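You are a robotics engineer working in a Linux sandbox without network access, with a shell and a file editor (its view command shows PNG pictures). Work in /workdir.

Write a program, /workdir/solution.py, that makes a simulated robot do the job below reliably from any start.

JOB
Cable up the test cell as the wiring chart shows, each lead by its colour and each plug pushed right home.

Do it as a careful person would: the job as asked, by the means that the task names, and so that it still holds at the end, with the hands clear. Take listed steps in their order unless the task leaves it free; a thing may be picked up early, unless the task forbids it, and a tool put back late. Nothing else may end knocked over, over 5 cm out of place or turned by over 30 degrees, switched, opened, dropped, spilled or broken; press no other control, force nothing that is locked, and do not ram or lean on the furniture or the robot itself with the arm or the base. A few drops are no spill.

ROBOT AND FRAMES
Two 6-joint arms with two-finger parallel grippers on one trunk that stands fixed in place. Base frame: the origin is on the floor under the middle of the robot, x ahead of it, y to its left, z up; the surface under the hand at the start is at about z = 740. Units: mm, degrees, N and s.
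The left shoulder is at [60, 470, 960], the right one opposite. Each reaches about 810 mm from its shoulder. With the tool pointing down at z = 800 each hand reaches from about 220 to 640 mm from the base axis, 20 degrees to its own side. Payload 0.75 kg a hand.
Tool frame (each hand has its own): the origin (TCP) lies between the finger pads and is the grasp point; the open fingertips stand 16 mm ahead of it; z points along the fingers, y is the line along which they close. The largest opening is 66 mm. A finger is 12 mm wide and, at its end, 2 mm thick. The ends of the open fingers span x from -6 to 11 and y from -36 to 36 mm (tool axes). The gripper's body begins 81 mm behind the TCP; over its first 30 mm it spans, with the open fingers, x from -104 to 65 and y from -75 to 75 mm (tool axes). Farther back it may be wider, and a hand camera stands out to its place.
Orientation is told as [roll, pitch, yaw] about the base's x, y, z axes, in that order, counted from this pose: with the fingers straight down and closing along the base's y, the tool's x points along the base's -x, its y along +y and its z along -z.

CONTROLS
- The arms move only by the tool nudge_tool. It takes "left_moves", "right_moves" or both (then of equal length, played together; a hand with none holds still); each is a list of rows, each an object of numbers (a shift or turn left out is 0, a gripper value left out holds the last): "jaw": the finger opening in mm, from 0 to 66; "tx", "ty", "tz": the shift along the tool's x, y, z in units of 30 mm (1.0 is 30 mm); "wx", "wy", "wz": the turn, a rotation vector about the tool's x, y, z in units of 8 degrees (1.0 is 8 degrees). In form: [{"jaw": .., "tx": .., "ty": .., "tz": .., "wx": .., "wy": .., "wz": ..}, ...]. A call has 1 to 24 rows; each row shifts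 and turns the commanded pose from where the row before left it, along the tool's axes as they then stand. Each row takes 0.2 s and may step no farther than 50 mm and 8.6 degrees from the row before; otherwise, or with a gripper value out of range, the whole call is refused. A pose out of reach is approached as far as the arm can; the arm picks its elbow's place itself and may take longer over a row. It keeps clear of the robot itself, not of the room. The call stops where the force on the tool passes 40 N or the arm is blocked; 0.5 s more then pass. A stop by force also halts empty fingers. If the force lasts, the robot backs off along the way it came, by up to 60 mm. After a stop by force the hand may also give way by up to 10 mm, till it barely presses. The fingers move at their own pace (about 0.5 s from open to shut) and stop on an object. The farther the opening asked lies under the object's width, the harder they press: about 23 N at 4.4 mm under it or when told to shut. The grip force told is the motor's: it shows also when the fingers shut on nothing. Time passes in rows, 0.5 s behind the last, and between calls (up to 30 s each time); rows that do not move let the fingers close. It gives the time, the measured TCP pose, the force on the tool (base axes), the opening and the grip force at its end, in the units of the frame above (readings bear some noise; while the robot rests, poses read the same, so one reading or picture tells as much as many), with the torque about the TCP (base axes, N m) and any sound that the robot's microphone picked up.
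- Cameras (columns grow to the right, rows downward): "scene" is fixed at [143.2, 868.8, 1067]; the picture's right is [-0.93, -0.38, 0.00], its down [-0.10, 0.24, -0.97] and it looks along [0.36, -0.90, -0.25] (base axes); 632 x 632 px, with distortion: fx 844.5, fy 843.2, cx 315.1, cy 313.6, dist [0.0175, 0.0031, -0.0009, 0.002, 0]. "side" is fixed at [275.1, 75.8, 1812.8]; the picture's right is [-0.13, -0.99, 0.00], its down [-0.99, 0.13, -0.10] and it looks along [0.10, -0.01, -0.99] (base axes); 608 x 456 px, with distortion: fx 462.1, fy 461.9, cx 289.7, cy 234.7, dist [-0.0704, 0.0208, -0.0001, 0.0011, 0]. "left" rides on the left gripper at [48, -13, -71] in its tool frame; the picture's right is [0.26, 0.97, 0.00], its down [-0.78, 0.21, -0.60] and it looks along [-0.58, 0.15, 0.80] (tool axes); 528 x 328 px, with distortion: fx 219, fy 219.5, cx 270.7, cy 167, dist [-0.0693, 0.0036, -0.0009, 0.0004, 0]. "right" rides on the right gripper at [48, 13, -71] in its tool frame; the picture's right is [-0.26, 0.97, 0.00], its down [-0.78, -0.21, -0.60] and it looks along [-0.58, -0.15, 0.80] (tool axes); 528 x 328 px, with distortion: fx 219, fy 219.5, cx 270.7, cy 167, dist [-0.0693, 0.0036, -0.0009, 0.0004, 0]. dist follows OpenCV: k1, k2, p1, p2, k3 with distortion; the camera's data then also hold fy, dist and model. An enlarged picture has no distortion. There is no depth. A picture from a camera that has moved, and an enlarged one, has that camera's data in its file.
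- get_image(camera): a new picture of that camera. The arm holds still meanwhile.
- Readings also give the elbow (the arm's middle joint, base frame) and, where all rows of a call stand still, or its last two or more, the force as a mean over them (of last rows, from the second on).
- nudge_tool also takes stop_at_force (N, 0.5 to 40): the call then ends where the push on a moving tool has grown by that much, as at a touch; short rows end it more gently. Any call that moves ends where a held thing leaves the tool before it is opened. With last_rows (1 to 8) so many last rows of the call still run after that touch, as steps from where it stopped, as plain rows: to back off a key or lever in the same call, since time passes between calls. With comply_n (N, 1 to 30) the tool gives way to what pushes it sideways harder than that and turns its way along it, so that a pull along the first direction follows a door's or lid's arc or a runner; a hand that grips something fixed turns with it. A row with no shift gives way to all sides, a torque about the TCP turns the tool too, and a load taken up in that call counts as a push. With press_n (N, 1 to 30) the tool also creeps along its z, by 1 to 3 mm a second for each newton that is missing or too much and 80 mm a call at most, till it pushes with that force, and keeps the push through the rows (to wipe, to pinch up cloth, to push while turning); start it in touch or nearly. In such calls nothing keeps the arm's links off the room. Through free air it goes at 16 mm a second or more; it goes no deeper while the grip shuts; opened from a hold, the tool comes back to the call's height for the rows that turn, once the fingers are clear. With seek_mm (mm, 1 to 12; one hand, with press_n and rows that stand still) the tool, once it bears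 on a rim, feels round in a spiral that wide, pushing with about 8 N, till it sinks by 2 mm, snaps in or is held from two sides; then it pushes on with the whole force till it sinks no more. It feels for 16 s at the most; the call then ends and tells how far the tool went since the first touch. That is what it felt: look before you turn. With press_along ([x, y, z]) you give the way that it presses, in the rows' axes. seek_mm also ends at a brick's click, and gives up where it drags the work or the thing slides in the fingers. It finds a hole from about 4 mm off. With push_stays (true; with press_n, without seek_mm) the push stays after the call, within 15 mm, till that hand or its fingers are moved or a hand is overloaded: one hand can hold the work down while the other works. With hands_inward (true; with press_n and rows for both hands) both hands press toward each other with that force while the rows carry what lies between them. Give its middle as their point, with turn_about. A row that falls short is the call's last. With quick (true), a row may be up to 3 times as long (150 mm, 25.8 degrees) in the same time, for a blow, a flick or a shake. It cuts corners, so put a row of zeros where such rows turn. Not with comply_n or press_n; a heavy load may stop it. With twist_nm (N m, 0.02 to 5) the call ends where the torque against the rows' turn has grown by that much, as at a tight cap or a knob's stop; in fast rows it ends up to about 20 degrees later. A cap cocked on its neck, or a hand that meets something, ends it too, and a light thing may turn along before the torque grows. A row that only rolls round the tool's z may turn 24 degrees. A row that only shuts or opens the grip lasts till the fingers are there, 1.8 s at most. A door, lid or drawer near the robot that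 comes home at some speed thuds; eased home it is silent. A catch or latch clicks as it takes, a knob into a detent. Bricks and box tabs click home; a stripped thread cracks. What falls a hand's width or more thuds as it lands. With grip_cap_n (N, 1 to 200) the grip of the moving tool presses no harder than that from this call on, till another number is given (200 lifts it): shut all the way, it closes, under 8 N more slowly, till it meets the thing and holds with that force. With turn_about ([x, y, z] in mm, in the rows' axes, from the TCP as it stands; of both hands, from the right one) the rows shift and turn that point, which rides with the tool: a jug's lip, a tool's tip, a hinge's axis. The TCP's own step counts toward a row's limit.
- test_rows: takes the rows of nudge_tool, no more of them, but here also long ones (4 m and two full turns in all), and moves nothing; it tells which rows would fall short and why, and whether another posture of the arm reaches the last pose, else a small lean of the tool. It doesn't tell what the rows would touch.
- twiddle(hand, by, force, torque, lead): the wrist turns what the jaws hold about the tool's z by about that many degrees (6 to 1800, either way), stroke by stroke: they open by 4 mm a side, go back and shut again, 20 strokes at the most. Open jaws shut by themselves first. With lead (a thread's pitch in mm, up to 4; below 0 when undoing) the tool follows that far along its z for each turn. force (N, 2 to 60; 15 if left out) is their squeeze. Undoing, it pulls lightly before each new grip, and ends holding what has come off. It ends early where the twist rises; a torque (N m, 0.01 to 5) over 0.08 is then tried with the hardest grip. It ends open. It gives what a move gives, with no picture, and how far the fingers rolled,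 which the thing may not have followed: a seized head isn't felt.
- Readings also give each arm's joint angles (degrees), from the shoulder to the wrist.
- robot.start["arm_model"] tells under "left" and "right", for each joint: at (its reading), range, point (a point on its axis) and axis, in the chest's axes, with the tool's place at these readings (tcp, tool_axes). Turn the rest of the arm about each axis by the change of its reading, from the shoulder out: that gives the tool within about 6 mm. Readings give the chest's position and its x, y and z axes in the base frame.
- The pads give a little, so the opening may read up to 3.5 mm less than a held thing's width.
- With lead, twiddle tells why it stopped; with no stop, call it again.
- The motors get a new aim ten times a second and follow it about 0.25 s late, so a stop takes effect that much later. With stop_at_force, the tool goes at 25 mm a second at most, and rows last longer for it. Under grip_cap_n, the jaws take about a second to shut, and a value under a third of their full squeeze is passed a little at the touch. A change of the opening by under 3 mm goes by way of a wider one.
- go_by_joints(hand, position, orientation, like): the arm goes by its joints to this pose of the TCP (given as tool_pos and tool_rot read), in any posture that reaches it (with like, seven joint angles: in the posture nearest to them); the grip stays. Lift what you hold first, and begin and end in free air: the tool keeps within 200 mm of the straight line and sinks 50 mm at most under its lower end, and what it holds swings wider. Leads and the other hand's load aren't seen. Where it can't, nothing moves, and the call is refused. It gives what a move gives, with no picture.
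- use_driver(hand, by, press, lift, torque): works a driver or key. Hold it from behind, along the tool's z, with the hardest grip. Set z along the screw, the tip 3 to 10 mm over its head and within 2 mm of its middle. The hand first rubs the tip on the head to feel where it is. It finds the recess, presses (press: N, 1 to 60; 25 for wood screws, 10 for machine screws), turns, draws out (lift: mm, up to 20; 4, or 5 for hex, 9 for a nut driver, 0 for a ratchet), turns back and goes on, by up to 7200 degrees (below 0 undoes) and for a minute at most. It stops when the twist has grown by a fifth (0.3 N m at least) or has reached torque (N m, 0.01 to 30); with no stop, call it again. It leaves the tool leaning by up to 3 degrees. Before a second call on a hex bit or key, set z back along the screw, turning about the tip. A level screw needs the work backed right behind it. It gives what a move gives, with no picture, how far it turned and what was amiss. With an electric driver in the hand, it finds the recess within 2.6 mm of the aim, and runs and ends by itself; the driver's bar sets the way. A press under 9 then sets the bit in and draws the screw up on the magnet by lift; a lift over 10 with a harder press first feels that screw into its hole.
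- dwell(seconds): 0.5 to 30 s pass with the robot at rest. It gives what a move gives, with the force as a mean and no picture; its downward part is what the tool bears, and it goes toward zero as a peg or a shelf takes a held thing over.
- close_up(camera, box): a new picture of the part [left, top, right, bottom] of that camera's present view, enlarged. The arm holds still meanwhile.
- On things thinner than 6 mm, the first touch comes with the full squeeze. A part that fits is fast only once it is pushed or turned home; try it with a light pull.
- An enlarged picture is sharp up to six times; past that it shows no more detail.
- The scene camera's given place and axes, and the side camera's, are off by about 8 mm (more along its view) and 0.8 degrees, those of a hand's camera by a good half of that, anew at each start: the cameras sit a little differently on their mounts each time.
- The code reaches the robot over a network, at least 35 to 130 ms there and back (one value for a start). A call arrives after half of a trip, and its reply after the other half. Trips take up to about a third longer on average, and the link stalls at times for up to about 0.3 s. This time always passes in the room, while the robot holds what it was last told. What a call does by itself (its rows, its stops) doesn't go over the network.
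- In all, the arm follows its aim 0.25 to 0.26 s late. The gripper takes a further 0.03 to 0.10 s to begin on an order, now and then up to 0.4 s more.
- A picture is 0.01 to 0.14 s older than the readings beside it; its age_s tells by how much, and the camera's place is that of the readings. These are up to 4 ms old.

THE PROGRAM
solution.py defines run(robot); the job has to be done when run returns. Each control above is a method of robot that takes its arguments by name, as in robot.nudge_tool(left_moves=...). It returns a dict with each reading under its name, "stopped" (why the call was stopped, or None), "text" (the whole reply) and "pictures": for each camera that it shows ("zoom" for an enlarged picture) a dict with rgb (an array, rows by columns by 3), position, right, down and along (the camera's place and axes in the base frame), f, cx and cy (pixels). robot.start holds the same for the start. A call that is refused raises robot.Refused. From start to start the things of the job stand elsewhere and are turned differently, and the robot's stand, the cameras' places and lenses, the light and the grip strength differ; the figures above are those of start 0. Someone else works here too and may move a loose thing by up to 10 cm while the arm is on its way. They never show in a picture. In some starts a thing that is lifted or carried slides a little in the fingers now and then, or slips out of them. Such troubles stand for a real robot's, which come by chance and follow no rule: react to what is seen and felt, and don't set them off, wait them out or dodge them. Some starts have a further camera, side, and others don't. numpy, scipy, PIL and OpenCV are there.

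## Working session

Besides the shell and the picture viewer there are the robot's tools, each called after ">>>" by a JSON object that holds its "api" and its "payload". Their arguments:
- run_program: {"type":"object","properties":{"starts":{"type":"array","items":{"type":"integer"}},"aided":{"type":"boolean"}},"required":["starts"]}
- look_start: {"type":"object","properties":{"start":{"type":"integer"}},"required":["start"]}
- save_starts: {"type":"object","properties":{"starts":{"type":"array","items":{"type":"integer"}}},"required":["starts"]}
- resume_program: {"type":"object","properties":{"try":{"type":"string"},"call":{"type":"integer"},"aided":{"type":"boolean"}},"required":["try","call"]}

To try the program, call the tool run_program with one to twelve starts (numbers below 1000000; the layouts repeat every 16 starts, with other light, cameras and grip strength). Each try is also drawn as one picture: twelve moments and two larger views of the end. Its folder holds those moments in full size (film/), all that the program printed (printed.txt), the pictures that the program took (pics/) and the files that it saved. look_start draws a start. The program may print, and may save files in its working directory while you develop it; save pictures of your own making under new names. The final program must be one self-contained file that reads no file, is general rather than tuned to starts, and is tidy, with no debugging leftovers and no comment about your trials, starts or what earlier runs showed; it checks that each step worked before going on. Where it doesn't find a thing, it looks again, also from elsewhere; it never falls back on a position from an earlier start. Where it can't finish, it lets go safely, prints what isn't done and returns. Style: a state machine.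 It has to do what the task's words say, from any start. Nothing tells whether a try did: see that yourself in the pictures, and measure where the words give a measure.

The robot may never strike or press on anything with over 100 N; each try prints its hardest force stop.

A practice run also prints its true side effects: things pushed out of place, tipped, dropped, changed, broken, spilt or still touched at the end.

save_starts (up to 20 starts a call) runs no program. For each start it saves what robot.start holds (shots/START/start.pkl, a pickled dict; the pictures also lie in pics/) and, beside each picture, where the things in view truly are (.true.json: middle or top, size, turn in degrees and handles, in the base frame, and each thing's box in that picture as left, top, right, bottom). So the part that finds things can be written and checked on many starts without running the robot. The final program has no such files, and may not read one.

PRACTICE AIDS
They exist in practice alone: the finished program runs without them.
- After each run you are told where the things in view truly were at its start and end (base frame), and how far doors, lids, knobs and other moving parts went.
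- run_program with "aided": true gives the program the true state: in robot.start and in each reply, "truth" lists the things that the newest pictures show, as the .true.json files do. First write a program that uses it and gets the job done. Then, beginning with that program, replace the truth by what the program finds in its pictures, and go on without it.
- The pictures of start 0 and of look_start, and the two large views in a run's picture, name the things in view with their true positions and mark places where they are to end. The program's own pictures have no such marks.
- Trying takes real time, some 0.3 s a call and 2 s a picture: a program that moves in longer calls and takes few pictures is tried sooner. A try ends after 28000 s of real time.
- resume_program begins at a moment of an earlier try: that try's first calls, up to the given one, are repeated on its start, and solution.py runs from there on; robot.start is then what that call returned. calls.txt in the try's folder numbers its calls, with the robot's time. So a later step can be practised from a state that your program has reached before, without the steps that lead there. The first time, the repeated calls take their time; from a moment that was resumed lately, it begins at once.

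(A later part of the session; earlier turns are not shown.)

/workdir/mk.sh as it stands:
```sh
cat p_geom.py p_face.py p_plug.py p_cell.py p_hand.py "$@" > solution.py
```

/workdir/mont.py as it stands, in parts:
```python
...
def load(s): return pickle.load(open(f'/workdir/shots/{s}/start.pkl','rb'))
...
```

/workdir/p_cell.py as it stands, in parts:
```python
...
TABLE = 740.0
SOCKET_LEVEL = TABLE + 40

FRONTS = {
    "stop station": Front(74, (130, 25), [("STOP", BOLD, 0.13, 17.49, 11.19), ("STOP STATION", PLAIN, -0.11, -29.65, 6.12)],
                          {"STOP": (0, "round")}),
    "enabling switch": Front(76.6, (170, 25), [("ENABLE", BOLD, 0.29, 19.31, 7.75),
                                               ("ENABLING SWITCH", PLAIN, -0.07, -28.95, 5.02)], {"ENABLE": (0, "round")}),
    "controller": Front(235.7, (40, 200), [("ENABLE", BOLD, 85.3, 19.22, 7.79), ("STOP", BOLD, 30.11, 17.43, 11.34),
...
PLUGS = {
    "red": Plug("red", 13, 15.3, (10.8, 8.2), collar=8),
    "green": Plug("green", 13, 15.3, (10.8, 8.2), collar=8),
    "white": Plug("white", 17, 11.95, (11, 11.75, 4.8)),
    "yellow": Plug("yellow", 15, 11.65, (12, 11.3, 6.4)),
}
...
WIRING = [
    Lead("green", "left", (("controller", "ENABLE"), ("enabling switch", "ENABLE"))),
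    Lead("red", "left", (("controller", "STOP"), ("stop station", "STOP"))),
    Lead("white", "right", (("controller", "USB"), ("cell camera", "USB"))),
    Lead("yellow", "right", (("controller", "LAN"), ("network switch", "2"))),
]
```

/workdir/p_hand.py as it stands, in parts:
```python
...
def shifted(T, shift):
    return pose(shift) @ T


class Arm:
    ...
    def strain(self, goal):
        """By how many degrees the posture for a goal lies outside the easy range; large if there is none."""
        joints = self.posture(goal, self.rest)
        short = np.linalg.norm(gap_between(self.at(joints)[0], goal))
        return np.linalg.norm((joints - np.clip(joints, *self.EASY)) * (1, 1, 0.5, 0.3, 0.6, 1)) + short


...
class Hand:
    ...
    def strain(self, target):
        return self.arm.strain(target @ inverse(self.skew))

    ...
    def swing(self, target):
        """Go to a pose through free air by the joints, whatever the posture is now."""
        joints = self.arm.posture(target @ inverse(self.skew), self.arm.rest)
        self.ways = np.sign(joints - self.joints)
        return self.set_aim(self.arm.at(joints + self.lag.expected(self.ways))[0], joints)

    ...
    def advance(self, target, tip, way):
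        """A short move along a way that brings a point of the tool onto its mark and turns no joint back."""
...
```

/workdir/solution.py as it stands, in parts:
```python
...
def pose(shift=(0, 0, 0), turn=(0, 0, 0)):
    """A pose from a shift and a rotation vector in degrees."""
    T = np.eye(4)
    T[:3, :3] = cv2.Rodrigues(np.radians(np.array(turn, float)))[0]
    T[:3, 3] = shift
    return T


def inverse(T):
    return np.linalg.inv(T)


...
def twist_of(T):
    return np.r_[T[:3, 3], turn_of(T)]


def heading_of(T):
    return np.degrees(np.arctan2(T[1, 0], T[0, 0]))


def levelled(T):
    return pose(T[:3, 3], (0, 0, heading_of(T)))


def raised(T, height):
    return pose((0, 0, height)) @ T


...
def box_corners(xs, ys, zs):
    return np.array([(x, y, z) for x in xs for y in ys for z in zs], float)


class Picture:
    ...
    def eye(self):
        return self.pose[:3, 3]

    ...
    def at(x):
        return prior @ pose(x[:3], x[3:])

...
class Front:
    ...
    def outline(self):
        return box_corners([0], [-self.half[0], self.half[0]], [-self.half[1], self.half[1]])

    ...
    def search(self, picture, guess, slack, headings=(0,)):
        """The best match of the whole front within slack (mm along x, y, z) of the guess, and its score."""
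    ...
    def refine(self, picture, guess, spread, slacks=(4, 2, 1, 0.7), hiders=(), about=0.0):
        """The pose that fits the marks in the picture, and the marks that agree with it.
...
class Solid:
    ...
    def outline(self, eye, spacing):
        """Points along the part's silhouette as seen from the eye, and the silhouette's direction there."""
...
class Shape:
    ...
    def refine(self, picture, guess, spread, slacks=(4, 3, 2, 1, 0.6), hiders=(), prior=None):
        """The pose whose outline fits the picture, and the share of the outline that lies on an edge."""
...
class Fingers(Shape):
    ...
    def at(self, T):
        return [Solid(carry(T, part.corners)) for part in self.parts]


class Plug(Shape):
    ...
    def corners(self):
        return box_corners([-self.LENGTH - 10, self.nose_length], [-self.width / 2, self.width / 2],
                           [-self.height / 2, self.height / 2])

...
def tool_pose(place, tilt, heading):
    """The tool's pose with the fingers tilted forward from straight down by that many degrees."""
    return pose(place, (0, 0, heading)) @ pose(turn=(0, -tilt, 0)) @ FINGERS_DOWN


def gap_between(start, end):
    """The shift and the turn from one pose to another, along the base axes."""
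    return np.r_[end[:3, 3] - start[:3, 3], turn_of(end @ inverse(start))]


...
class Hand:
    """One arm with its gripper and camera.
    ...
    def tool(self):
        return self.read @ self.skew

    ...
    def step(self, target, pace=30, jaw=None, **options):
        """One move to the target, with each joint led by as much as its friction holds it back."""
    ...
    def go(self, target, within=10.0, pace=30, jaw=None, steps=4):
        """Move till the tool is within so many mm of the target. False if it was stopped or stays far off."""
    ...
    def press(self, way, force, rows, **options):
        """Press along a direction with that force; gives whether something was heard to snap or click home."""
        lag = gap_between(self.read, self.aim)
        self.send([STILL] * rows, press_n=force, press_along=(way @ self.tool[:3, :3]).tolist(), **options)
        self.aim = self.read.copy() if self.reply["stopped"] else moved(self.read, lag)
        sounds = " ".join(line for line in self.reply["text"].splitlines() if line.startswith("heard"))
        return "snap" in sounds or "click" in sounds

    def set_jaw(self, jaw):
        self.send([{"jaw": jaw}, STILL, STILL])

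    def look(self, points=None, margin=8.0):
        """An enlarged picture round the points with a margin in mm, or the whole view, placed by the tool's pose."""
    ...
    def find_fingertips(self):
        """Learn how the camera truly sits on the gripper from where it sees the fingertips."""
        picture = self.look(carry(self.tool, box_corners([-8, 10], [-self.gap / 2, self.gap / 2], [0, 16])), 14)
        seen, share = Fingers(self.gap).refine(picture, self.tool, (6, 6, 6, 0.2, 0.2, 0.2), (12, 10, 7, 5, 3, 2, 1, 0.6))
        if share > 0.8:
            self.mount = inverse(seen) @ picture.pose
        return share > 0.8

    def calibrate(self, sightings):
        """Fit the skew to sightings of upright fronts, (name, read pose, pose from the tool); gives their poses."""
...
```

```bash
cd /workdir && cat > p_job.py <<'EOF'

# ---------------------------------------------------------------------------------------------
# The job, as a state machine: each state does one step, checks it and gives the next state
# ---------------------------------------------------------------------------------------------

FINGERTIPS = pose((3.5, 0, 16))  # the middle of the fingers' ends, in the tool's frame
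BRACKET = (-104, 0, -81)  # the corner of the gripper that reaches over the devices
OPENINGS = [(13, 4.5), (7, 7.0), (20, 6.0)]  # opening beyond the plug's width, fingertips' height over the table
MAX_PICKS = 10  # for a lead
MAX_PUSHES = 4  # for a pick
MAX_STRAIN = 12

# How the fingers take a plug: tilted toward its nose, swivelled about the upright, leaning aside; the tips' height.
Grip = namedtuple("Grip", "tilt swivel lean height")


def grasp_on(plug, T, grip):
    """The tool's pose for taking a plug that lies at T."""
    tips = T @ pose((plug.GRIP, 0, grip.height - plug.height / 2), (grip.lean, 0, 0))
    return tips @ tool_pose((0, 0, 0), grip.tilt, grip.swivel) @ inverse(FINGERTIPS)


class Job:
    def __init__(self, robot):
        self.hands = {side: Hand(robot, side) for side in ("left", "right")}
        self.home = set()  # the sockets whose plug is home
        self.inspected = set()
        self.picks = Counter()  # tries at taking a plug, by colour
        self.troubles = Counter()  # steps that failed since the last plug went home, by colour
        self.last_seen = {}  # where a loose plug lay, by colour
        self.hand = self.lead = self.plug = self.socket = self.grip = None
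        self.lying = None  # the pose of the plug to be taken
        self.held = None  # its pose in the tool's frame
        self.pushes = 0

    def run(self):
        state = self.choose
        while state:
            state = state()

    # -- Places -------------------------------------------------------------------------------

    @property
    def row(self):
        """The frame of the row of devices: the controller's front."""
        return self.hand.fronts["controller"]

    def in_row(self, T):
        return (inverse(self.row) @ T)[:3, 3]

    def socket_pose(self, socket):
        device, name = socket
        return self.hand.fronts[device] @ pose((0, FRONTS[device].sockets[name][0], 0))

    def open_sockets(self, lead):
        return [socket for socket in lead.sockets if socket not in self.home]

    def nose_offset(self):
        """Where the tip of the held plug is, in the socket's frame."""
        return carry(inverse(self.socket_pose(self.socket)) @ self.hand.tool @ self.held, (self.plug.nose_length, 0, 0))

    def before_socket(self, distance):
        """The tool's pose that holds the plug's tip so far before the socket, in line with it."""
        return self.socket_pose(self.socket) @ pose((-distance - self.plug.nose_length, 0, 0)) @ inverse(self.held)

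    def best_grip(self, destination):
        """The grip that is easiest for the arm, both where the plug lies and where it goes; None if out of reach."""
        hand, plug, options = self.hand, self.plug, []
        height = OPENINGS[self.troubles[self.lead.colour] % len(OPENINGS)][1]
        for tilt in (8, 15, 22, 29):
            there = max(hand.strain(grasp_on(plug, destination @ pose((x, 0, 0)), Grip(tilt, 0, 0, height))) for x in (-45, 3))
            for swivel in (0, -12, 12, -24, 24):
                for lean in (0, -8, 8):
                    grip = Grip(tilt, swivel, lean, height + abs(lean) / 6)
                    T = grasp_on(plug, levelled(self.lying), grip)
                    here = hand.strain(T)
                    bracket = self.in_row(T @ pose(BRACKET))
                    if here < MAX_STRAIN and (bracket[0] < -15 or bracket[2] > TALLEST + 3):
                        options.append((0.6 * here + there + (abs(tilt - 22) + abs(swivel) + 1.3 * abs(lean)) / 3, grip))
        return min(options)[1] if options else None

    # -- Moves --------------------------------------------------------------------------------

    def rise(self):
        hand = self.hand
        if hand.tool[2, 3] < SOCKET_LEVEL + 35:
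            hand.step(raised(hand.tool, SOCKET_LEVEL + 55 - hand.tool[2, 3]), 20)

    def travel(self, target, jaw=None):
        """Go to a pose with the empty hand, at a height that clears the leads."""
        self.rise()
        return self.hand.go(target, 10, 35, jaw)

    def park(self):
        hand = self.hand
        if hand.tool[2, 3] < SOCKET_LEVEL + 140:
            self.travel(shifted(hand.tool, (min(400 - hand.tool[0, 3], 0), 0, SOCKET_LEVEL + 160 - hand.tool[2, 3])))
        hand.swing(tool_pose((330, hand.out * 330, 1000), 0, 0))

    def take_up(self, lead, side):
        """Turn to a lead with that hand; the other one makes room."""
        for self.hand in self.hands.values():
            if self.hand.side != side and (self.hand.out * self.hand.tool[1, 3] < 300 or self.hand.tool[2, 3] < 950):
                self.park()
        self.hand, self.lead, self.plug = self.hands[side], lead, PLUGS[lead.colour]

    def trouble(self, what, state):
        print(f"{self.lead.colour} lead: {what}")
        self.troubles[self.lead.colour] += 1
        return state

    # -- Looks --------------------------------------------------------------------------------

    def holding(self):
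        return self.plug.width - 4 < self.hand.gap < self.plug.width + 2.5

    def see_front(self, device, guess, slack):
        """Look at a whole front that lies within slack mm of the guess; its pose, or None."""
        front = FRONTS[device]
        picture = self.hand.look(carry(guess, front.outline()), slack)
        guess, _ = front.search(picture, guess, (slack, slack, slack), (-5, 0, 5))
        seen, marks = front.refine(picture, guess, (10, 10, 10, 5, 5, 8), (5, 3, 2, 1, 0.7), self.hand.hiders)
        return seen if len(marks) > 0.4 * len(front.marks) else None

    def see_socket(self, slack):
        """Correct the pose of the socket's front by what shows of it between the fingers."""
        hand, (device, name) = self.hand, self.socket
        front, across = FRONTS[device], FRONTS[device].sockets[name][0]
        width = 32 if slack > 3 else 14
        picture = hand.look(carry(self.socket_pose(self.socket), box_corners([0], [-width, width], [-width, 30])), slack)
        slacks = [s for s in (7, 4, 2, 1, 0.7) if s <= slack]
        spread = (slack / 2,) * 3 + (0.2 * slack,) * 3
        hiders = hand.hiders + self.plug.at(hand.tool @ self.held)
        seen, marks = front.refine(picture, hand.fronts[device], spread, slacks, hiders, across)
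        if len(marks) >= 3:
            hand.fronts[device] = seen
        return len(marks) >= 3

    def see_held(self):
        """Measure how the plug sits in the fingers, where it may have slid or turned."""
        hand, plug = self.hand, self.plug
        picture = hand.look(carry(hand.tool @ self.held, plug.corners()), 9)
        hiders, best = hand.hiders, (0.0, None)
        pivot = pose((plug.GRIP, 0, 0))
        for slide, lift, turn in [(0, 0, 0), (5, 0, 0), (-5, 0, 0), (0, 0, 14), (0, 0, -14), (0, -4, 0), (0, 4, 0),
                                  (10, 0, 0), (-10, 0, 0), (0, 0, 28), (0, 0, -28)]:
            guess = hand.tool @ self.held @ pivot @ pose((slide, 0, lift), (0, turn, 0)) @ inverse(pivot)
            seen, share = plug.refine(picture, guess, (4, 0.5, 4, 2, 8, 1.5), (3, 2, 1.5, 1, 0.6), hiders)
            if share > best[0] + 0.05:
                best = (share, seen)
            if share > 0.86:
                break
        if best[0] > 0.68:
            self.held = inverse(hand.tool) @ best[1]
        return best[0] > 0.68

    def see_lying(self, reach):
        """Measure the plug on the table, which lies within reach mm of where it was last seen."""
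        hand, plug = self.hand, self.plug
        picture = hand.look(carry(self.lying, plug.corners()), reach)
        guesses = [self.lying]
        if reach > 15:
            guesses = [T for T, _ in plug.sightings(picture, levelled(self.lying), (-70, 35), (-50, 50))]
            guesses.sort(key=lambda T: np.linalg.norm(T[:2, 3] - self.lying[:2, 3]))
        for guess in guesses[:2]:
            slacks = (7, 5, 3, 2, 1, 0.6) if reach > 15 else (4, 3, 2, 1, 0.6)
            seen, share = plug.refine(picture, guess, (6, 6, 6, 3, 3, 8), slacks, hand.hiders, levelled(guess))
            if share > 0.72 or (share > 0.5 and reach <= 15 and np.linalg.norm(seen[:3, 3] - guess[:3, 3]) < 4):
                self.lying = seen
                return True
        return False

    # -- States -------------------------------------------------------------------------------

    def choose(self):
        """Take up the next lead; one that gave trouble waits till the others have had their turn."""
        leads = [lead for lead in WIRING if self.open_sockets(lead) and self.picks[lead.colour] < MAX_PICKS]
        if not leads:
            return self.inspect
        lead = min(leads, key=lambda lead: self.troubles[lead.colour] // 3)
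        self.take_up(lead, lead.side)
        self.picks[lead.colour] += 1
        return self.find if all(device in self.hand.fronts for device, _ in lead.sockets) else self.survey

    def survey(self):
        """Find the fingertips and the fronts of this hand's devices, and from them the arm's own error."""
        hand = self.hand
        hand.fronts = {}
        for y in (200, 260, 140):
            hand.swing(tool_pose((330, hand.out * y, 910), 0, 0))
            hand.set_jaw(66)
            if hand.find_fingertips():
                break
        else:
            return self.trouble("the camera does not show the fingertips", self.choose)
        sightings, rough = [], {}

        def record(device, guess, slack):
            seen = self.see_front(device, guess, slack)
            if seen is not None:
                sightings.append((device, hand.read, inverse(hand.tool) @ seen))
                rough.update(hand.calibrate(sightings))
            return seen is not None

        for x, y in ((310, 40), (270, -30), (350, 120)):
            self.travel(tool_pose((x, hand.out * y, 890), 52, 0))
            ahead = pose((x + 225, 0, SOCKET_LEVEL))
            picture = hand.look(carry(ahead, box_corners([-60, 60], [-190, 190], [-40, 40])))
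            guess, score = FRONTS["controller"].search(picture, ahead, (90, 130, 35), (-20, -10, 0, 10, 20))
            if score > 0.3 and record("controller", guess, 8):
                break
        else:
            return self.trouble("the controller is not to be seen", self.choose)

        devices = [device for lead in WIRING if lead.side == hand.side for device, _ in lead.sockets[1:]]
        for y, back in ((260, 170), (190, 210), (340, 190)):
            missing = [device for device in devices if device not in rough]
            if missing:
                self.travel(rough["controller"] @ tool_pose((-back, hand.out * y, 135), 35, 0))
                picture = hand.look(carry(rough["controller"], box_corners([0], hand.out * np.array([120, 470]), [-45, 45])))
                for device in missing:
                    picture.pose = hand.tool @ hand.mount
                    beside = rough["controller"] @ pose((0, hand.out * 310, 0))
                    guess, score = FRONTS[device].search(picture, beside, (30, 160, 30), (-6, 0, 6))
                    if score > 0.4:
                        record(device, guess, 8)

        # The arm's error changes with its posture, so the last looks are taken in the posture for plugging in.
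        early, near = len(sightings), set()
        for device in sorted(rough, key=lambda name: -hand.out * rough[name][1, 3]):
            middle, tilt = (hand.out * 55, 26) if device == "controller" else (0, 17)
            for back, up in ((135, 65), (90, 36)):
                self.travel(rough[device] @ tool_pose((-back, middle, up), tilt + (back - 90) / 8, 0))
                if record(device, rough[device], 16):
                    near.add(device)
        if not all(device in near for device, _ in self.lead.sockets):
            return self.trouble("one of its devices is not to be seen", self.choose)
        hand.fronts = hand.calibrate(sightings[early:])
        return self.find

    def find(self):
        """Look over the table for the lead's loose plugs, and pair one with a socket."""
        hand, colour, sockets = self.hand, self.lead.colour, self.open_sockets(self.lead)
        between = np.mean([self.in_row(self.socket_pose(socket)) for socket in self.lead.sockets], 0) - (100, 0, 0)
        x, y = self.in_row(self.last_seen[colour])[:2] if colour in self.last_seen else between[:2]
        found = []
        for back, aside in ((0, 0), (0, 1), (0, -1), (1, 0), (1, 1), (1, -1), (0, 2), (0, -2)):
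            middle = np.array([np.clip(x, -150, -110) - 110 * back, y + hand.out * 130 * aside])
            view = self.row @ tool_pose((middle[0] - 70 + 30 * back, middle[1], 170), 20 - 7 * back, 0)
            if hand.out * middle[1] > 520 or hand.strain(view) > MAX_STRAIN:
                continue
            self.travel(view, jaw=66)
            picture = hand.look(carry(self.row, box_corners(middle[0] + np.array([-100, 100]),
                                                            middle[1] + np.array([-170, 170]), [-35])))
            for T, score in self.plug.sightings(picture, self.row, (middle[0] - 140, -8), (middle[1] - 260, middle[1] + 260)):
                if all(np.linalg.norm(T[:2, 3] - other[:2, 3]) > 30 for other, _ in found):
                    found.append((T, score))
            if sum(score > 0.93 for _, score in found) >= len(sockets):
                break
        if not found:
            self.last_seen.pop(colour, None)
            return self.trouble("no loose plug is to be seen", self.choose)

        # The outer plug goes to the device, and first unless the inner one lies in the way of its cable.
        plugs = [T for T, _ in sorted(found, key=lambda sighting: -sighting[1])[:len(sockets)]]
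        plugs.sort(key=lambda T: hand.out * self.in_row(T)[1])
        first = 0
        if len(sockets) == 2:
            clear = hand.out * (self.in_row(self.socket_pose(sockets[1])) - self.in_row(plugs[0]))[1] > 45
            first = (clear + self.troubles[colour] // 2) % 2
        self.lying, self.socket = plugs[first % len(plugs)], sockets[first]
        self.last_seen[colour] = plugs[(first + 1) % len(plugs)]
        return self.approach

    def approach(self):
        """Hover over the plug, measure it and choose the grip."""
        for _ in range(2):
            self.grip = self.best_grip(self.socket_pose(self.socket))
            if self.grip is None:
                return self.trouble("the plug lies out of reach", self.choose)
            expected = self.lying
            self.travel(raised(grasp_on(self.plug, levelled(self.lying), self.grip), 70), jaw=50)
            if not self.see_lying(32):
                return self.trouble("the plug is not where it was seen", self.choose)
            change = twist_of(inverse(expected) @ self.lying)
            if np.linalg.norm(change[:2]) < 20 and abs(change[5]) < 12:
                break
        return self.grasp

    def grasp(self):
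        """Come down on the plug, looking again on the way, and shut the fingers on it."""
        hand, plug, grip = self.hand, self.plug, self.grip
        room = OPENINGS[self.troubles[self.lead.colour] % len(OPENINGS)][0] + abs(grip.swivel) / 4
        hand.go(raised(grasp_on(plug, self.lying, grip), 24), 3.0, 12, plug.width + room, 2)
        if not self.see_lying(10):
            return self.trouble("the plug is not where it was seen", self.choose)
        hand.step(raised(grasp_on(plug, self.lying, grip), 10), 4)
        hand.step(grasp_on(plug, self.lying, grip), 3)
        for _ in range(3):
            if not self.see_lying(8):
                return self.trouble("the plug is not between the fingers", self.choose)
            miss = twist_of(inverse(hand.tool) @ grasp_on(plug, self.lying, grip))
            if np.all(np.abs(miss[:3]) < (2.5, 3.0, 1.8)):
                break
            hand.step(grasp_on(plug, self.lying, grip), 2)
        # Shutting the fingers centres the plug and squares it to them.
        square = inverse(grasp_on(plug, np.eye(4), grip._replace(swivel=0, lean=0))) @ pose((plug.GRIP, 0, 0))
        offset = twist_of(inverse(hand.tool @ square) @ self.lying @ pose((plug.GRIP, 0, 0))) * (1, 0, 1, 0, 1, 0)
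        self.held = square @ pose(offset[:3], offset[3:]) @ pose((-plug.GRIP, 0, 0))
        hand.set_jaw(0)
        if not self.holding():
            return self.trouble(f"the fingers shut to {hand.gap:.0f} mm, not on the plug alone", self.let_go)
        self.pushes = 0
        return self.carry

    def carry(self):
        """Lift the plug and bring it before its socket, over the plugs that are in."""
        hand = self.hand
        end = self.before_socket(62)
        far = abs((inverse(end) @ hand.tool)[1, 3]) > 45
        level = SOCKET_LEVEL + (40 if far else 20)
        lifted = raised(hand.tool, level - hand.tool[2, 3])
        ahead = self.in_row(lifted)[0] + (95 if far else 70)
        arrived = hand.step(shifted(lifted, -max(ahead, 0) * self.row[:3, 0]), 14)
        arrived = arrived and self.holding() and hand.step(raised(end, level - end[2, 3]), 16)
        if not self.holding():
            return self.trouble("the plug slipped out", self.let_go)
        if not arrived:
            return self.trouble("the lead is held back", self.put_down)
        return self.sight

    def sight(self):
        """From a hand's breadth before the socket, measure both the plug and the socket."""
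        self.hand.go(self.before_socket(45), 4.0, 8)
        if not self.holding():
            return self.trouble("the plug slipped out", self.let_go)
        if not self.see_held():
            return self.trouble("the plug sits askew in the fingers", self.put_down)
        if not self.see_socket(7):
            return self.trouble("the socket is not to be seen", self.put_down)
        return self.align

    def align(self):
        """Bring the plug's tip up to the socket in ever shorter steps, so that no joint has to turn back."""
        hand, way = self.hand, self.socket_pose(self.socket)[:3, 0]
        hand.step(self.before_socket(26), 4)
        self.see_socket(3)
        for distance in (14, 8, 4, 1.2):
            hand.advance(self.before_socket(distance), carry(self.held, (self.plug.nose_length, 0, 0)), way)
            if not self.holding():
                return self.trouble("the plug slipped out", self.let_go)
            if distance == 14:
                if not self.see_held():
                    return self.trouble("the plug sits askew in the fingers", self.put_down)
                self.see_socket(2)
        return self.push

    def push(self):
        """Set the tip in with a light push, then push the plug home till it snaps."""
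        hand, way = self.hand, self.socket_pose(self.socket)[:3, 0]
        self.pushes += 1
        snaps = hand.snaps
        hand.press(way, 5, 6)
        if hand.snaps == snaps and self.nose_offset()[0] < 4:
            hand.press(way, 15, 3, seek_mm=3)
        for force in (15, 19, 23):
            if hand.snaps == snaps and self.nose_offset()[0] > 4:
                hand.press(way, force, 6)
        hand.press(way, 1, 5)
        return self.release if hand.snaps > snaps else self.withdraw

    def withdraw(self):
        """Draw the plug back for another try."""
        hand = self.hand
        hand.step(shifted(hand.tool, -(self.nose_offset()[0] + 15) * self.row[:3, 0]), 4)
        if not self.holding():
            return self.trouble("the plug slipped out", self.let_go)
        if self.pushes >= MAX_PUSHES:
            return self.trouble("the plug does not go in", self.put_down)
        return self.sight

    def release(self):
        """Let go of the plug in its socket and draw the fingers off upward."""
        hand = self.hand
        hand.set_jaw(self.plug.width + 18)
        hand.step(shifted(hand.tool, -10 * self.row[:3, 0] + (0, 0, 45)), 10)
        self.home.add(self.socket)
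        self.troubles[self.lead.colour] = 0
        return self.choose

    def put_down(self):
        """Lay the plug on the table, clear of the devices."""
        hand = self.hand
        x, y, _ = self.in_row(hand.tool @ self.held)
        spot = self.row @ pose((min(x, -80), y, TABLE + self.plug.height / 2 - SOCKET_LEVEL))
        hand.step(raised(spot, 30) @ inverse(self.held), 10)
        hand.step(raised(spot, 3) @ inverse(self.held), 6)
        return self.let_go

    def let_go(self):
        self.last_seen[self.lead.colour] = self.hand.tool
        self.hand.set_jaw(self.plug.width + 16)
        return self.choose

    def inspect(self):
        return self.finish

    def finish(self):
        for self.hand in self.hands.values():
            self.park()
        for lead in WIRING:
            for device, name in self.open_sockets(lead):
                print(f"Not done: the {lead.colour} lead is not home in socket {name} of the {device}.")
        return None


def run(robot):
    Job(robot).run()
EOF
sed -i 's/^SOCKET_LEVEL = TABLE + 40$/SOCKET_LEVEL = TABLE + 40\nTALLEST = 86  # the highest device, over the sockets/' p_cell.py
cat > dbg.py <<'EOF'


# ---- development wrapper ----
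import pickle as _pk, time as _time, io as _io, base64 as _b64, zlib as _zl, copy as _cp, traceback as _tb
np.set_printoptions(linewidth=200,suppress=True,precision=2)
_LOG=[]; _N=[0]; _STEPS=[]; _SNAPS={}; _J=[None]; _S=['']; _PICS={}
def _note(tag,**k): _LOG.append((tag,_N[0],k))
def _wrap(cls,name,after):
    f=getattr(cls,name)
    def g(self,*a,**k):
        r=f(self,*a,**k); after(self,r,*a,**k); return r
    g.__name__=name; setattr(cls,name,g)
def _extra(r): return [l for l in r['text'].split('\n') if not l.startswith(('left_','right_','chest','time','left joints','right joints','stops so far'))]
def _nose():
    j=_J[0]
    try: return j.nose_offset() if j.held is not None and j.socket else None
    except Exception: return None
def _sent(H,r,rows,**k):
    e=_extra(H.reply)
    if 'press_n' in k: _note('press',k=k,nose=_nose(),text=e,colour=_J[0].lead.colour,socket=_J[0].socket,F=H.force)
    if e or 'press_n' in k: print(f"   [{_N[0]}]",{a:b for a,b in k.items() if a!='press_along'},'F',H.force,'gap',H.gap,e,('nose',_nose()) if 'press_n' in k else '')
_wrap(Hand,'send',_sent)
def _aimed(H,r,*a):
    e=_extra(H.reply)
    if e or not r: print(f"   [{_N[0]}] set_aim",r,e)
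_wrap(Hand,'set_aim',_aimed)
def _stepped(kind):
    def f(H,r,target,*a,**k):
        _STEPS.append(dict(side=H.side,n=_N[0],target=target,tool=H.tool,read=H.read,aim=H.aim,joints=H.joints,F=H.force,lag=H.lag.state.copy(),ways=H.ways.copy(),state=_S[0],kind=kind,nose=_nose()))
        m=gap_between(target,H.tool)
        if _S[0] in('align','sight'): print(f"   [{_N[0]}] {kind} nose",_nose(),'turn',m[3:],'F',H.force,H.gap)
        elif _S[0] in('grasp','withdraw','carry','release','put_down') or np.linalg.norm(m[:3])>10: print(f"   [{_N[0]}] {kind} to",target[:3,3].round(),'miss',m,'F',H.force,H.gap)
    return f
_wrap(Hand,'step',_stepped('step')); _wrap(Hand,'advance',_stepped('adv'))
_wrap(Hand,'find_fingertips',lambda H,r:print('   tips',r,H.mount[:3,3]))
_wrap(Hand,'calibrate',lambda H,r,s:print('     skew',twist_of(H.skew)))
_wrap(Hand,'set_jaw',lambda H,r,j:print(f'   [{_N[0]}] jaw',j,H.gap,'F',H.force))
_wrap(Job,'best_grip',lambda J,r,*a:print('   grip',r))
def _pic(p): return dict(n=p.n,pose=p.pose.copy())
def _front(F,r,pic,guess,spread,slacks=(),hiders=(),about=0):
    name=[n for n,f in FRONTS.items() if f is F][0]; A=pose((0,about,0)); H=_J[0].hand
    print(f'   [{pic.n}] front',name,twist_of(inverse(guess@A)@r[0]@A),len(r[1]),'/',len(F.marks))
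    _note('front',pic=_pic(pic),name=name,guess=guess,T=r[0],marks=r[1],tool=H.tool,gap=H.gap,about=about,held=_J[0].held,colour=_J[0].lead.colour,state=_S[0],spread=spread,slacks=slacks)
_wrap(Front,'refine',_front)
_wrap(Front,'search',lambda F,r,pic,*a:print(f'   [{pic.n}] search',round(r[1],2),twist_of(r[0])))
def _plug(P,r,pic,guess,spread,*a,**k):
    H=_J[0].hand; g=_J[0].grip or Grip(22,0,0,4.5); nom=inverse(grasp_on(P,np.eye(4),g._replace(swivel=0,lean=0)))@pose((P.GRIP,0,0))
    print(f'   [{pic.n}] plug',round(r[1],2),twist_of(r[0]),'in hand',twist_of(inverse(H.tool@nom)@r[0]@pose((P.GRIP,0,0))))
    _note('plug',pic=_pic(pic),colour=P.colour,guess=guess,T=r[0],share=r[1],tool=H.tool,gap=H.gap,state=_S[0],spread=spread,more=a[:1])
_wrap(Plug,'refine',_plug)
_wrap(Plug,'sightings',lambda P,r,pic,fr,*a:(print(f'   [{pic.n}] sightings',[((inverse(_J[0].row)@T)[:2,3].round().tolist(),round(heading_of(inverse(_J[0].row)@T)),round(q,2)) for T,q in r]),_note('sight',pic=_pic(pic),colour=P.colour,frame=fr,span=a,found=r)))
def _looked(H,r,*a,**k): r.n=_N[0]; _PICS[r.n]=(cv2.imencode('.jpg',r.rgb,[cv2.IMWRITE_JPEG_QUALITY,97,cv2.IMWRITE_JPEG_SAMPLING_FACTOR,cv2.IMWRITE_JPEG_SAMPLING_FACTOR_444])[1],r.K,r.pose.copy(),_S[0])
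_wrap(Hand,'look',_looked)
class _Robot:
    def __init__(s,r): s._r=r
    def __getattr__(s,n):
        v=getattr(s._r,n)
        if n in('start','Refused'): return v
        def g(**k):
            _N[0]+=1; return v(**k)
        return g
def _named():
    d={n:c for n,c in globals().items() if isinstance(c,type) and n in('Job','Hand','Arm','Lag','Picture','Grip','Lead')}
    d.update({'plug'+n:p for n,p in PLUGS.items()}); return d
def _freeze(job):
    names={id(v):k for k,v in _named().items()}
    class P(_pk.Pickler):
        def persistent_id(s,o):
            if isinstance(o,_Robot): return 'robot'
            if isinstance(o,np.ndarray) and o.size>5000: return 'none'
            return names.get(id(o))
    b=_io.BytesIO(); P(b,2).dump(job); return _zl.compress(b.getvalue())
def _thaw(blob,robot):
    names=dict(_named(),robot=robot,none=None)
    class U(_pk.Unpickler):
        def persistent_load(s,k): return names[k]
    return U(_io.BytesIO(_zl.decompress(blob))).load()
_RESUME=None; _PROBE=None; _UNTIL=None
def run(robot):
    t=_time.time(); robot=_Robot(robot)
    if _RESUME:
        _N[0],name,blob=_RESUME; job=_thaw(_b64.b64decode(blob),robot); state=getattr(job,name)
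    else:
        job=Job(robot); state=job.choose
    _J[0]=job
    try:
        if _PROBE: state=_PROBE(job)
        while state:
            _S[0]=state.__name__
            _SNAPS[_N[0]]=(_S[0],_freeze(job))
            if _UNTIL and _UNTIL(job,_S[0]): break
            print(f'[{_N[0]}] {_S[0]}',job.lead.colour if job.lead else '',job.socket if _S[0] in('approach','push') else '',f"t={job.hand.reply['time'] if job.hand else 0}")
            state=state()
    except Exception: print(_tb.format_exc())
    finally:
        _pk.dump(dict(log=_LOG,pics=_PICS,steps=_STEPS,snaps=_SNAPS,fronts={s:h.fronts for s,h in job.hands.items()}),open('log.pkl','wb'))
        print('SUMMARY home',len(job.home),'picks',dict(job.picks),'calls',_N[0],'real',round(_time.time()-t),'cpu',round(_time.process_time()))
EOF
cat > res.py <<'EOF'
# usage: res.py RUN START CALL [extra.py ...]  -> builds solution.py that resumes from the state saved at that call
import sys,glob,pickle,base64,os
run,start,n=map(int,sys.argv[1:4])
L=pickle.load(open(glob.glob(f'/workdir/runs/{run:03d}_start{start}/log.pkl')[0],'rb'))
name,blob=L['snaps'][n]
open('/workdir/_res.py','w').write(f'\n_RESUME=({n},{name!r},{base64.b64encode(blob)!r})\n')
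os.system('cd /workdir && sh mk.sh p_job.py dbg.py _res.py '+' '.join(sys.argv[4:])); print('resumes at',name)
EOF
sh mk.sh p_job.py dbg.py && python3 -c "
import solution as s,pickle
class R:
    start=pickle.load(open('shots/0/start.pkl','rb')); Refused=Exception
r=s._Robot(R()); j=s.Job(r); b=s._freeze(j); print(len(b)); j2=s._thaw(b,r); print(j2.hands['left'].tool)
import time
j.hand=j.hands['right']; j.lead=s.WIRING[2]; j.plug=s.PLUGS['white']; j.hand.fronts={'controller':s.pose((532,-6,780),(0,0,-8))}
j.lying=s.pose((479,-3,746),(0,0,-16)); t=time.time(); print(j.best_grip(j.socket_pose(('controller','USB'))),time.time()-t)
"
```

```text
7103
[[ -1.     0.    -0.01 400.9 ]
 [  0.     1.     0.01 190.5 ]
 [  0.01   0.01  -1.   990.8 ]
 [  0.     0.     0.     1.  ]]
   grip Grip(tilt=22, swivel=0, lean=8, height=5.833333333333333)
Grip(tilt=22, swivel=0, lean=8, height=5.833333333333333) 0.35063982009887695
```

>>> {"api": "run_program", "payload": {"starts": [0,1]}}

```text
start 0: the program ran to its end; ended at 572 s after 392 calls; force stops 6, the hardest at 40 N; side effects: none; picture: runs/017_start0/film.png
truly, at the start (base frame, mm): red lead middle [357.0, 366.0, 743.0]; red plug middle [487.0, 315.0, 747.0], turned -130.0 degrees; red plug middle [429.0, 246.0, 747.0], turned -130.0 degrees; green lead middle [361.0, 183.0, 743.0]; green plug middle [500.0, 170.0, 747.0], turned -114.0 degrees; green plug middle [464.0, 88.0, 747.0], turned -114.0 degrees; white lead middle [326.0, -5.0, 743.0]; white plug middle [466.0, 1.0, 746.0], turned -106.0 degrees; white plug middle [441.0, -85.0, 746.0], turned -106.0 degrees; yellow lead middle [278.0, -182.0, 743.0]; yellow plug middle [410.0, -228.0, 746.0], turned -128.0 degrees;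 yellow plug middle [355.0, -299.0, 746.0], turned -128.0 degrees
truly, at the end (base frame, mm): red lead middle [384.0, 353.0, 749.0]; red plug middle [566.0, 326.0, 779.0], turned -98.0 degrees; red plug middle [429.0, 246.0, 747.0], turned -130.0 degrees; green lead middle [410.0, 164.0, 756.0]; green plug middle [547.0, 197.0, 779.0], turned -97.0 degrees; green plug middle [530.0, 79.0, 779.0], turned -97.0 degrees; white lead middle [369.0, -126.0, 754.0]; white plug middle [506.0, -89.0, 780.0], turned -98.0 degrees; white plug middle [489.0, -203.0, 779.0], turned -99.0 degrees; yellow lead middle [378.0, -190.0, 758.0]; yellow plug middle [514.0, -34.0, 779.0], turned -100.0 degrees; yellow plug middle [464.0, -378.0, 779.0], turned -99.0 degrees
21.61  -5.37 -29.52] in hand [  6.7   -3.76 -88.37 -18.39 -12.39   8.66]
red lead: the plug is not where it was seen
[369] choose red  t=537.1
[369] find red  t=537.1
   [371] sightings [([-125.0, 229.0], -30, 1.14)]
[371] approach red ('controller', 'STOP') t=539.8
   grip Grip(tilt=29, swivel=0, lean=-8, height=8.333333333333334)
   [373] sightings [([-134.0, 221.0], -30, 1.02)]
   [373] plug 0.55 [443.89 222.64 717.5    5.77  -4.03 -31.4 ] in hand [   7.54    1.53 -103.89   14.87   -1.65    7.39]
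red lead: the plug is not where it was seen
[373] choose red  t=543.1
[373] find red  t=543.1
   [375] sightings [([-125.0, 229.0], -30, 1.13)]
[375] approach red ('controller', 'STOP') t=546.0
   grip Grip(tilt=29, swivel=0, lean=-8, height=7.333333333333333)
   [377] sightings [([-133.0, 221.0], -30, 1.04)]
   [377] plug 0.54 [445.18 221.77 715.73   6.04  -3.93 -30.67] in hand [   9.84    0.44 -104.4    14.91   -1.82    8.13]
red lead: the plug is not where it was seen
[377] choose red  t=549.3
[377] find red  t=549.3
   [379] sightings [([-125.0, 229.0], -30, 1.13)]
[379] approach red ('controller', 'STOP') t=552.2
   grip Grip(tilt=22, swivel=0, lean=0, height=4.5)
   [381] sightings [([-131.0, 225.0], -30, 1.12)]
   [381] plug 0.42 [442.97 234.7  731.02 -20.19  -7.21 -29.86] in hand [  4.91  -3.76 -91.6  -16.54 -13.39   8.94]
red lead: the plug is not where it was seen
[381] choose red  t=555.3
[381] find red  t=555.3
   [383] sightings [([-125.0, 229.0], -30, 1.13)]
[383] approach red ('controller', 'STOP') t=558.0
   grip Grip(tilt=29, swivel=0, lean=-8, height=8.333333333333334)
   [385] sightings [([-133.0, 221.0], -30, 1.01)]
   [385] plug 0.57 [444.82 221.71 715.65   6.07  -4.47 -31.35] in hand [   9.08   -1.33 -105.59   14.68   -2.05    7.27]
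red lead: the plug is not where it was seen
[385] choose red  t=561.3
[385] find red  t=561.3
   [387] sightings [([-125.0, 229.0], -30, 1.14)]
[387] approach red ('controller', 'STOP') t=564.2
   grip Grip(tilt=29, swivel=0, lean=-8, height=7.333333333333333)
   [389] sightings [([-164.0, 239.0], 150, 0.97)]
   [389] plug 0.37 [391.95 267.36 764.18 -10.26  -4.03 142.44] in hand [ -27.08   -1.85  -56.18    8.44   21.05 -177.41]
red lead: the plug is not where it was seen
[389] choose red  t=567.6
[389] inspect red  t=567.6
[389] finish red  t=567.6
Not done: the red lead is not home in socket STOP of the controller.
SUMMARY home 7 picks {'green': 2, 'red': 10, 'white': 2, 'yellow': 3} calls 392 real 761 cpu 29

start 1: the program ran to its end; ended at 524 s after 353 calls; force stops 5, the hardest at 40 N; side effects: none; picture: runs/017_start1/film.png
truly, at the start (base frame, mm): red lead middle [270.0, 399.0, 739.0]; red plug middle [395.0, 338.0, 747.0], turned -134.0 degrees; red plug middle [334.0, 275.0, 747.0], turned -134.0 degrees; green lead middle [328.0, 25.0, 743.0]; green plug middle [459.0, 75.0, 747.0], turned -88.0 degrees; green plug middle [463.0, -15.0, 747.0], turned -88.0 degrees; white lead middle [296.0, -151.0, 744.0]; white plug middle [428.0, -119.0, 746.0], turned -89.0 degrees; white plug middle [428.0, -208.0, 746.0], turned -96.0 degrees; yellow lead middle [293.0, -209.0, 743.0]; yellow plug middle [427.0, -171.0, 746.0], turned -90.0 degrees; yellow plug middle [427.0, -261.0, 746.0], turned -91.0 degrees
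truly, at the end (base frame, mm): red lead middle [424.0, 195.0, 757.0]; red plug middle [566.0, 326.0, 780.0], turned -97.0 degrees; red plug middle [522.0, 24.0, 779.0], turned -98.0 degrees; green lead middle [412.0, 158.0, 755.0]; green plug middle [547.0, 198.0, 780.0], turned -97.0 degrees; green plug middle [530.0, 79.0, 780.0], turned -98.0 degrees; white lead middle [369.0, -123.0, 756.0]; white plug middle [506.0, -89.0, 779.0], turned -98.0 degrees; white plug middle [490.0, -203.0, 780.0], turned -98.0 degrees; yellow lead middle [380.0, -191.0, 756.0]; yellow plug middle [514.0, -35.0, 780.0], turned -98.0 degrees; yellow plug middle [465.0, -378.0, 780.0], turned -99.0 degrees
ed one'] ('nose', array([ 9.43,  2.24, -3.02]))
   [329] {'press_n': 23} F [6.8 9.2 3.4] gap 13.9 ['stopped in row 5 (right hand): the force on the tool passed its limit at 40 N (the readings are from after the stop); the commanded pose is now the measured one'] ('nose', array([10.68,  2.19, -3.8 ]))
   [330] {'press_n': 1} F [-16.4 -17.7   3. ] gap 13.9 [] ('nose', array([10.79,  2.62, -3.69]))
[330] withdraw yellow  t=491.1
   [332] step to [488. -34. 791.] miss [-1.39  3.74  1.59  0.42 -0.22  0.49] F [-0.5 -1.1 -2.6] 13.9
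[332] sight yellow  t=495.2
   [333] step nose [-44.26   1.83  -0.07] turn [0.29 0.24 0.14] F [ 8.6 12.2 -4.8] 13.9
   [334] plug 1.0 [478.26 -35.26 780.81   0.63  -3.17  -6.95] in hand [-1.27 -0.1   1.78  0.26 -5.99  1.23]
   [335] front controller [-0.05 -0.97 -0.29 -0.04 -0.14 -0.38] 6 / 46
[335] align yellow  t=497.4
   [336] step nose [-25.83  -0.32   0.37] turn [0.08 0.   0.22] F [ -8.  -10.9   2.5] 13.9
   [337] front controller [-0.42  1.26  0.46 -0.01  0.09  0.01] 3 / 46
   [338] adv nose [-14.15  -1.41  -0.44] turn [ 0.01  0.03 -0.03] F [ -8.1 -10.8   1.6] 13.9
   [339] plug 1.0 [506.76 -42.58 779.8   -0.17   0.22  -9.08] in hand [-1.67 -0.02  2.06  0.15 -5.58  0.91]
   [340] front controller [ 0.  0.  0. -0.  0. -0.] 0 / 46
   [341] adv nose [-8.07  0.1   0.39] turn [-0.07  0.36 -0.34] F [ -8.8 -10.7   1.6] 13.9
   [342] adv nose [-4.16  1.12  3.08] turn [ 0.11  0.32 -0.37] F [-2.  -1.4  2.2] 13.9
   [343] adv nose [-1.16 -1.56  0.39] turn [-0.31  0.53 -0.26] F [-6.7 -9.5  2.6] 13.9
[343] push yellow ('controller', 'LAN') t=507.2
   [344] {'press_n': 5} F [-16.4 -15.    4.6] gap 13.9 [] ('nose', array([ 4.4 ,  1.93, -0.66]))
   [345] {'press_n': 15} F [-28.5 -23.7  10.4] gap 14.2 [] ('nose', array([ 9.05,  4.02, -2.42]))
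   [346] {'press_n': 19} F [-3.5 -4.3  2.1] gap 14.1 ['heard: snap', 'stopped in row 5 (right hand): the force on the tool passed its limit at 40 N (the readings are from after the stop); the commanded pose is now the measured one'] ('nose', array([12.44,  3.27, -2.04]))
   [347] {'press_n': 1} F [-6.8 -6.5  3.3] gap 14.1 [] ('nose', array([12.56,  3.55, -2.13]))
[347] release yellow  t=513.7
   [348] jaw 33 33.0 F [3.2 4.7 0.2]
   [350] step to [507. -35. 834.] miss [-1.43  1.77  8.05  0.38 -0.4   0.18] F [-6.6 -7.6 -1.3] 33.0
[350] choose yellow  t=518.5
[350] inspect yellow  t=518.5
[350] finish yellow  t=518.5
SUMMARY home 8 picks {'green': 2, 'red': 2, 'white': 2, 'yellow': 2} calls 353 real 690 cpu 24
```

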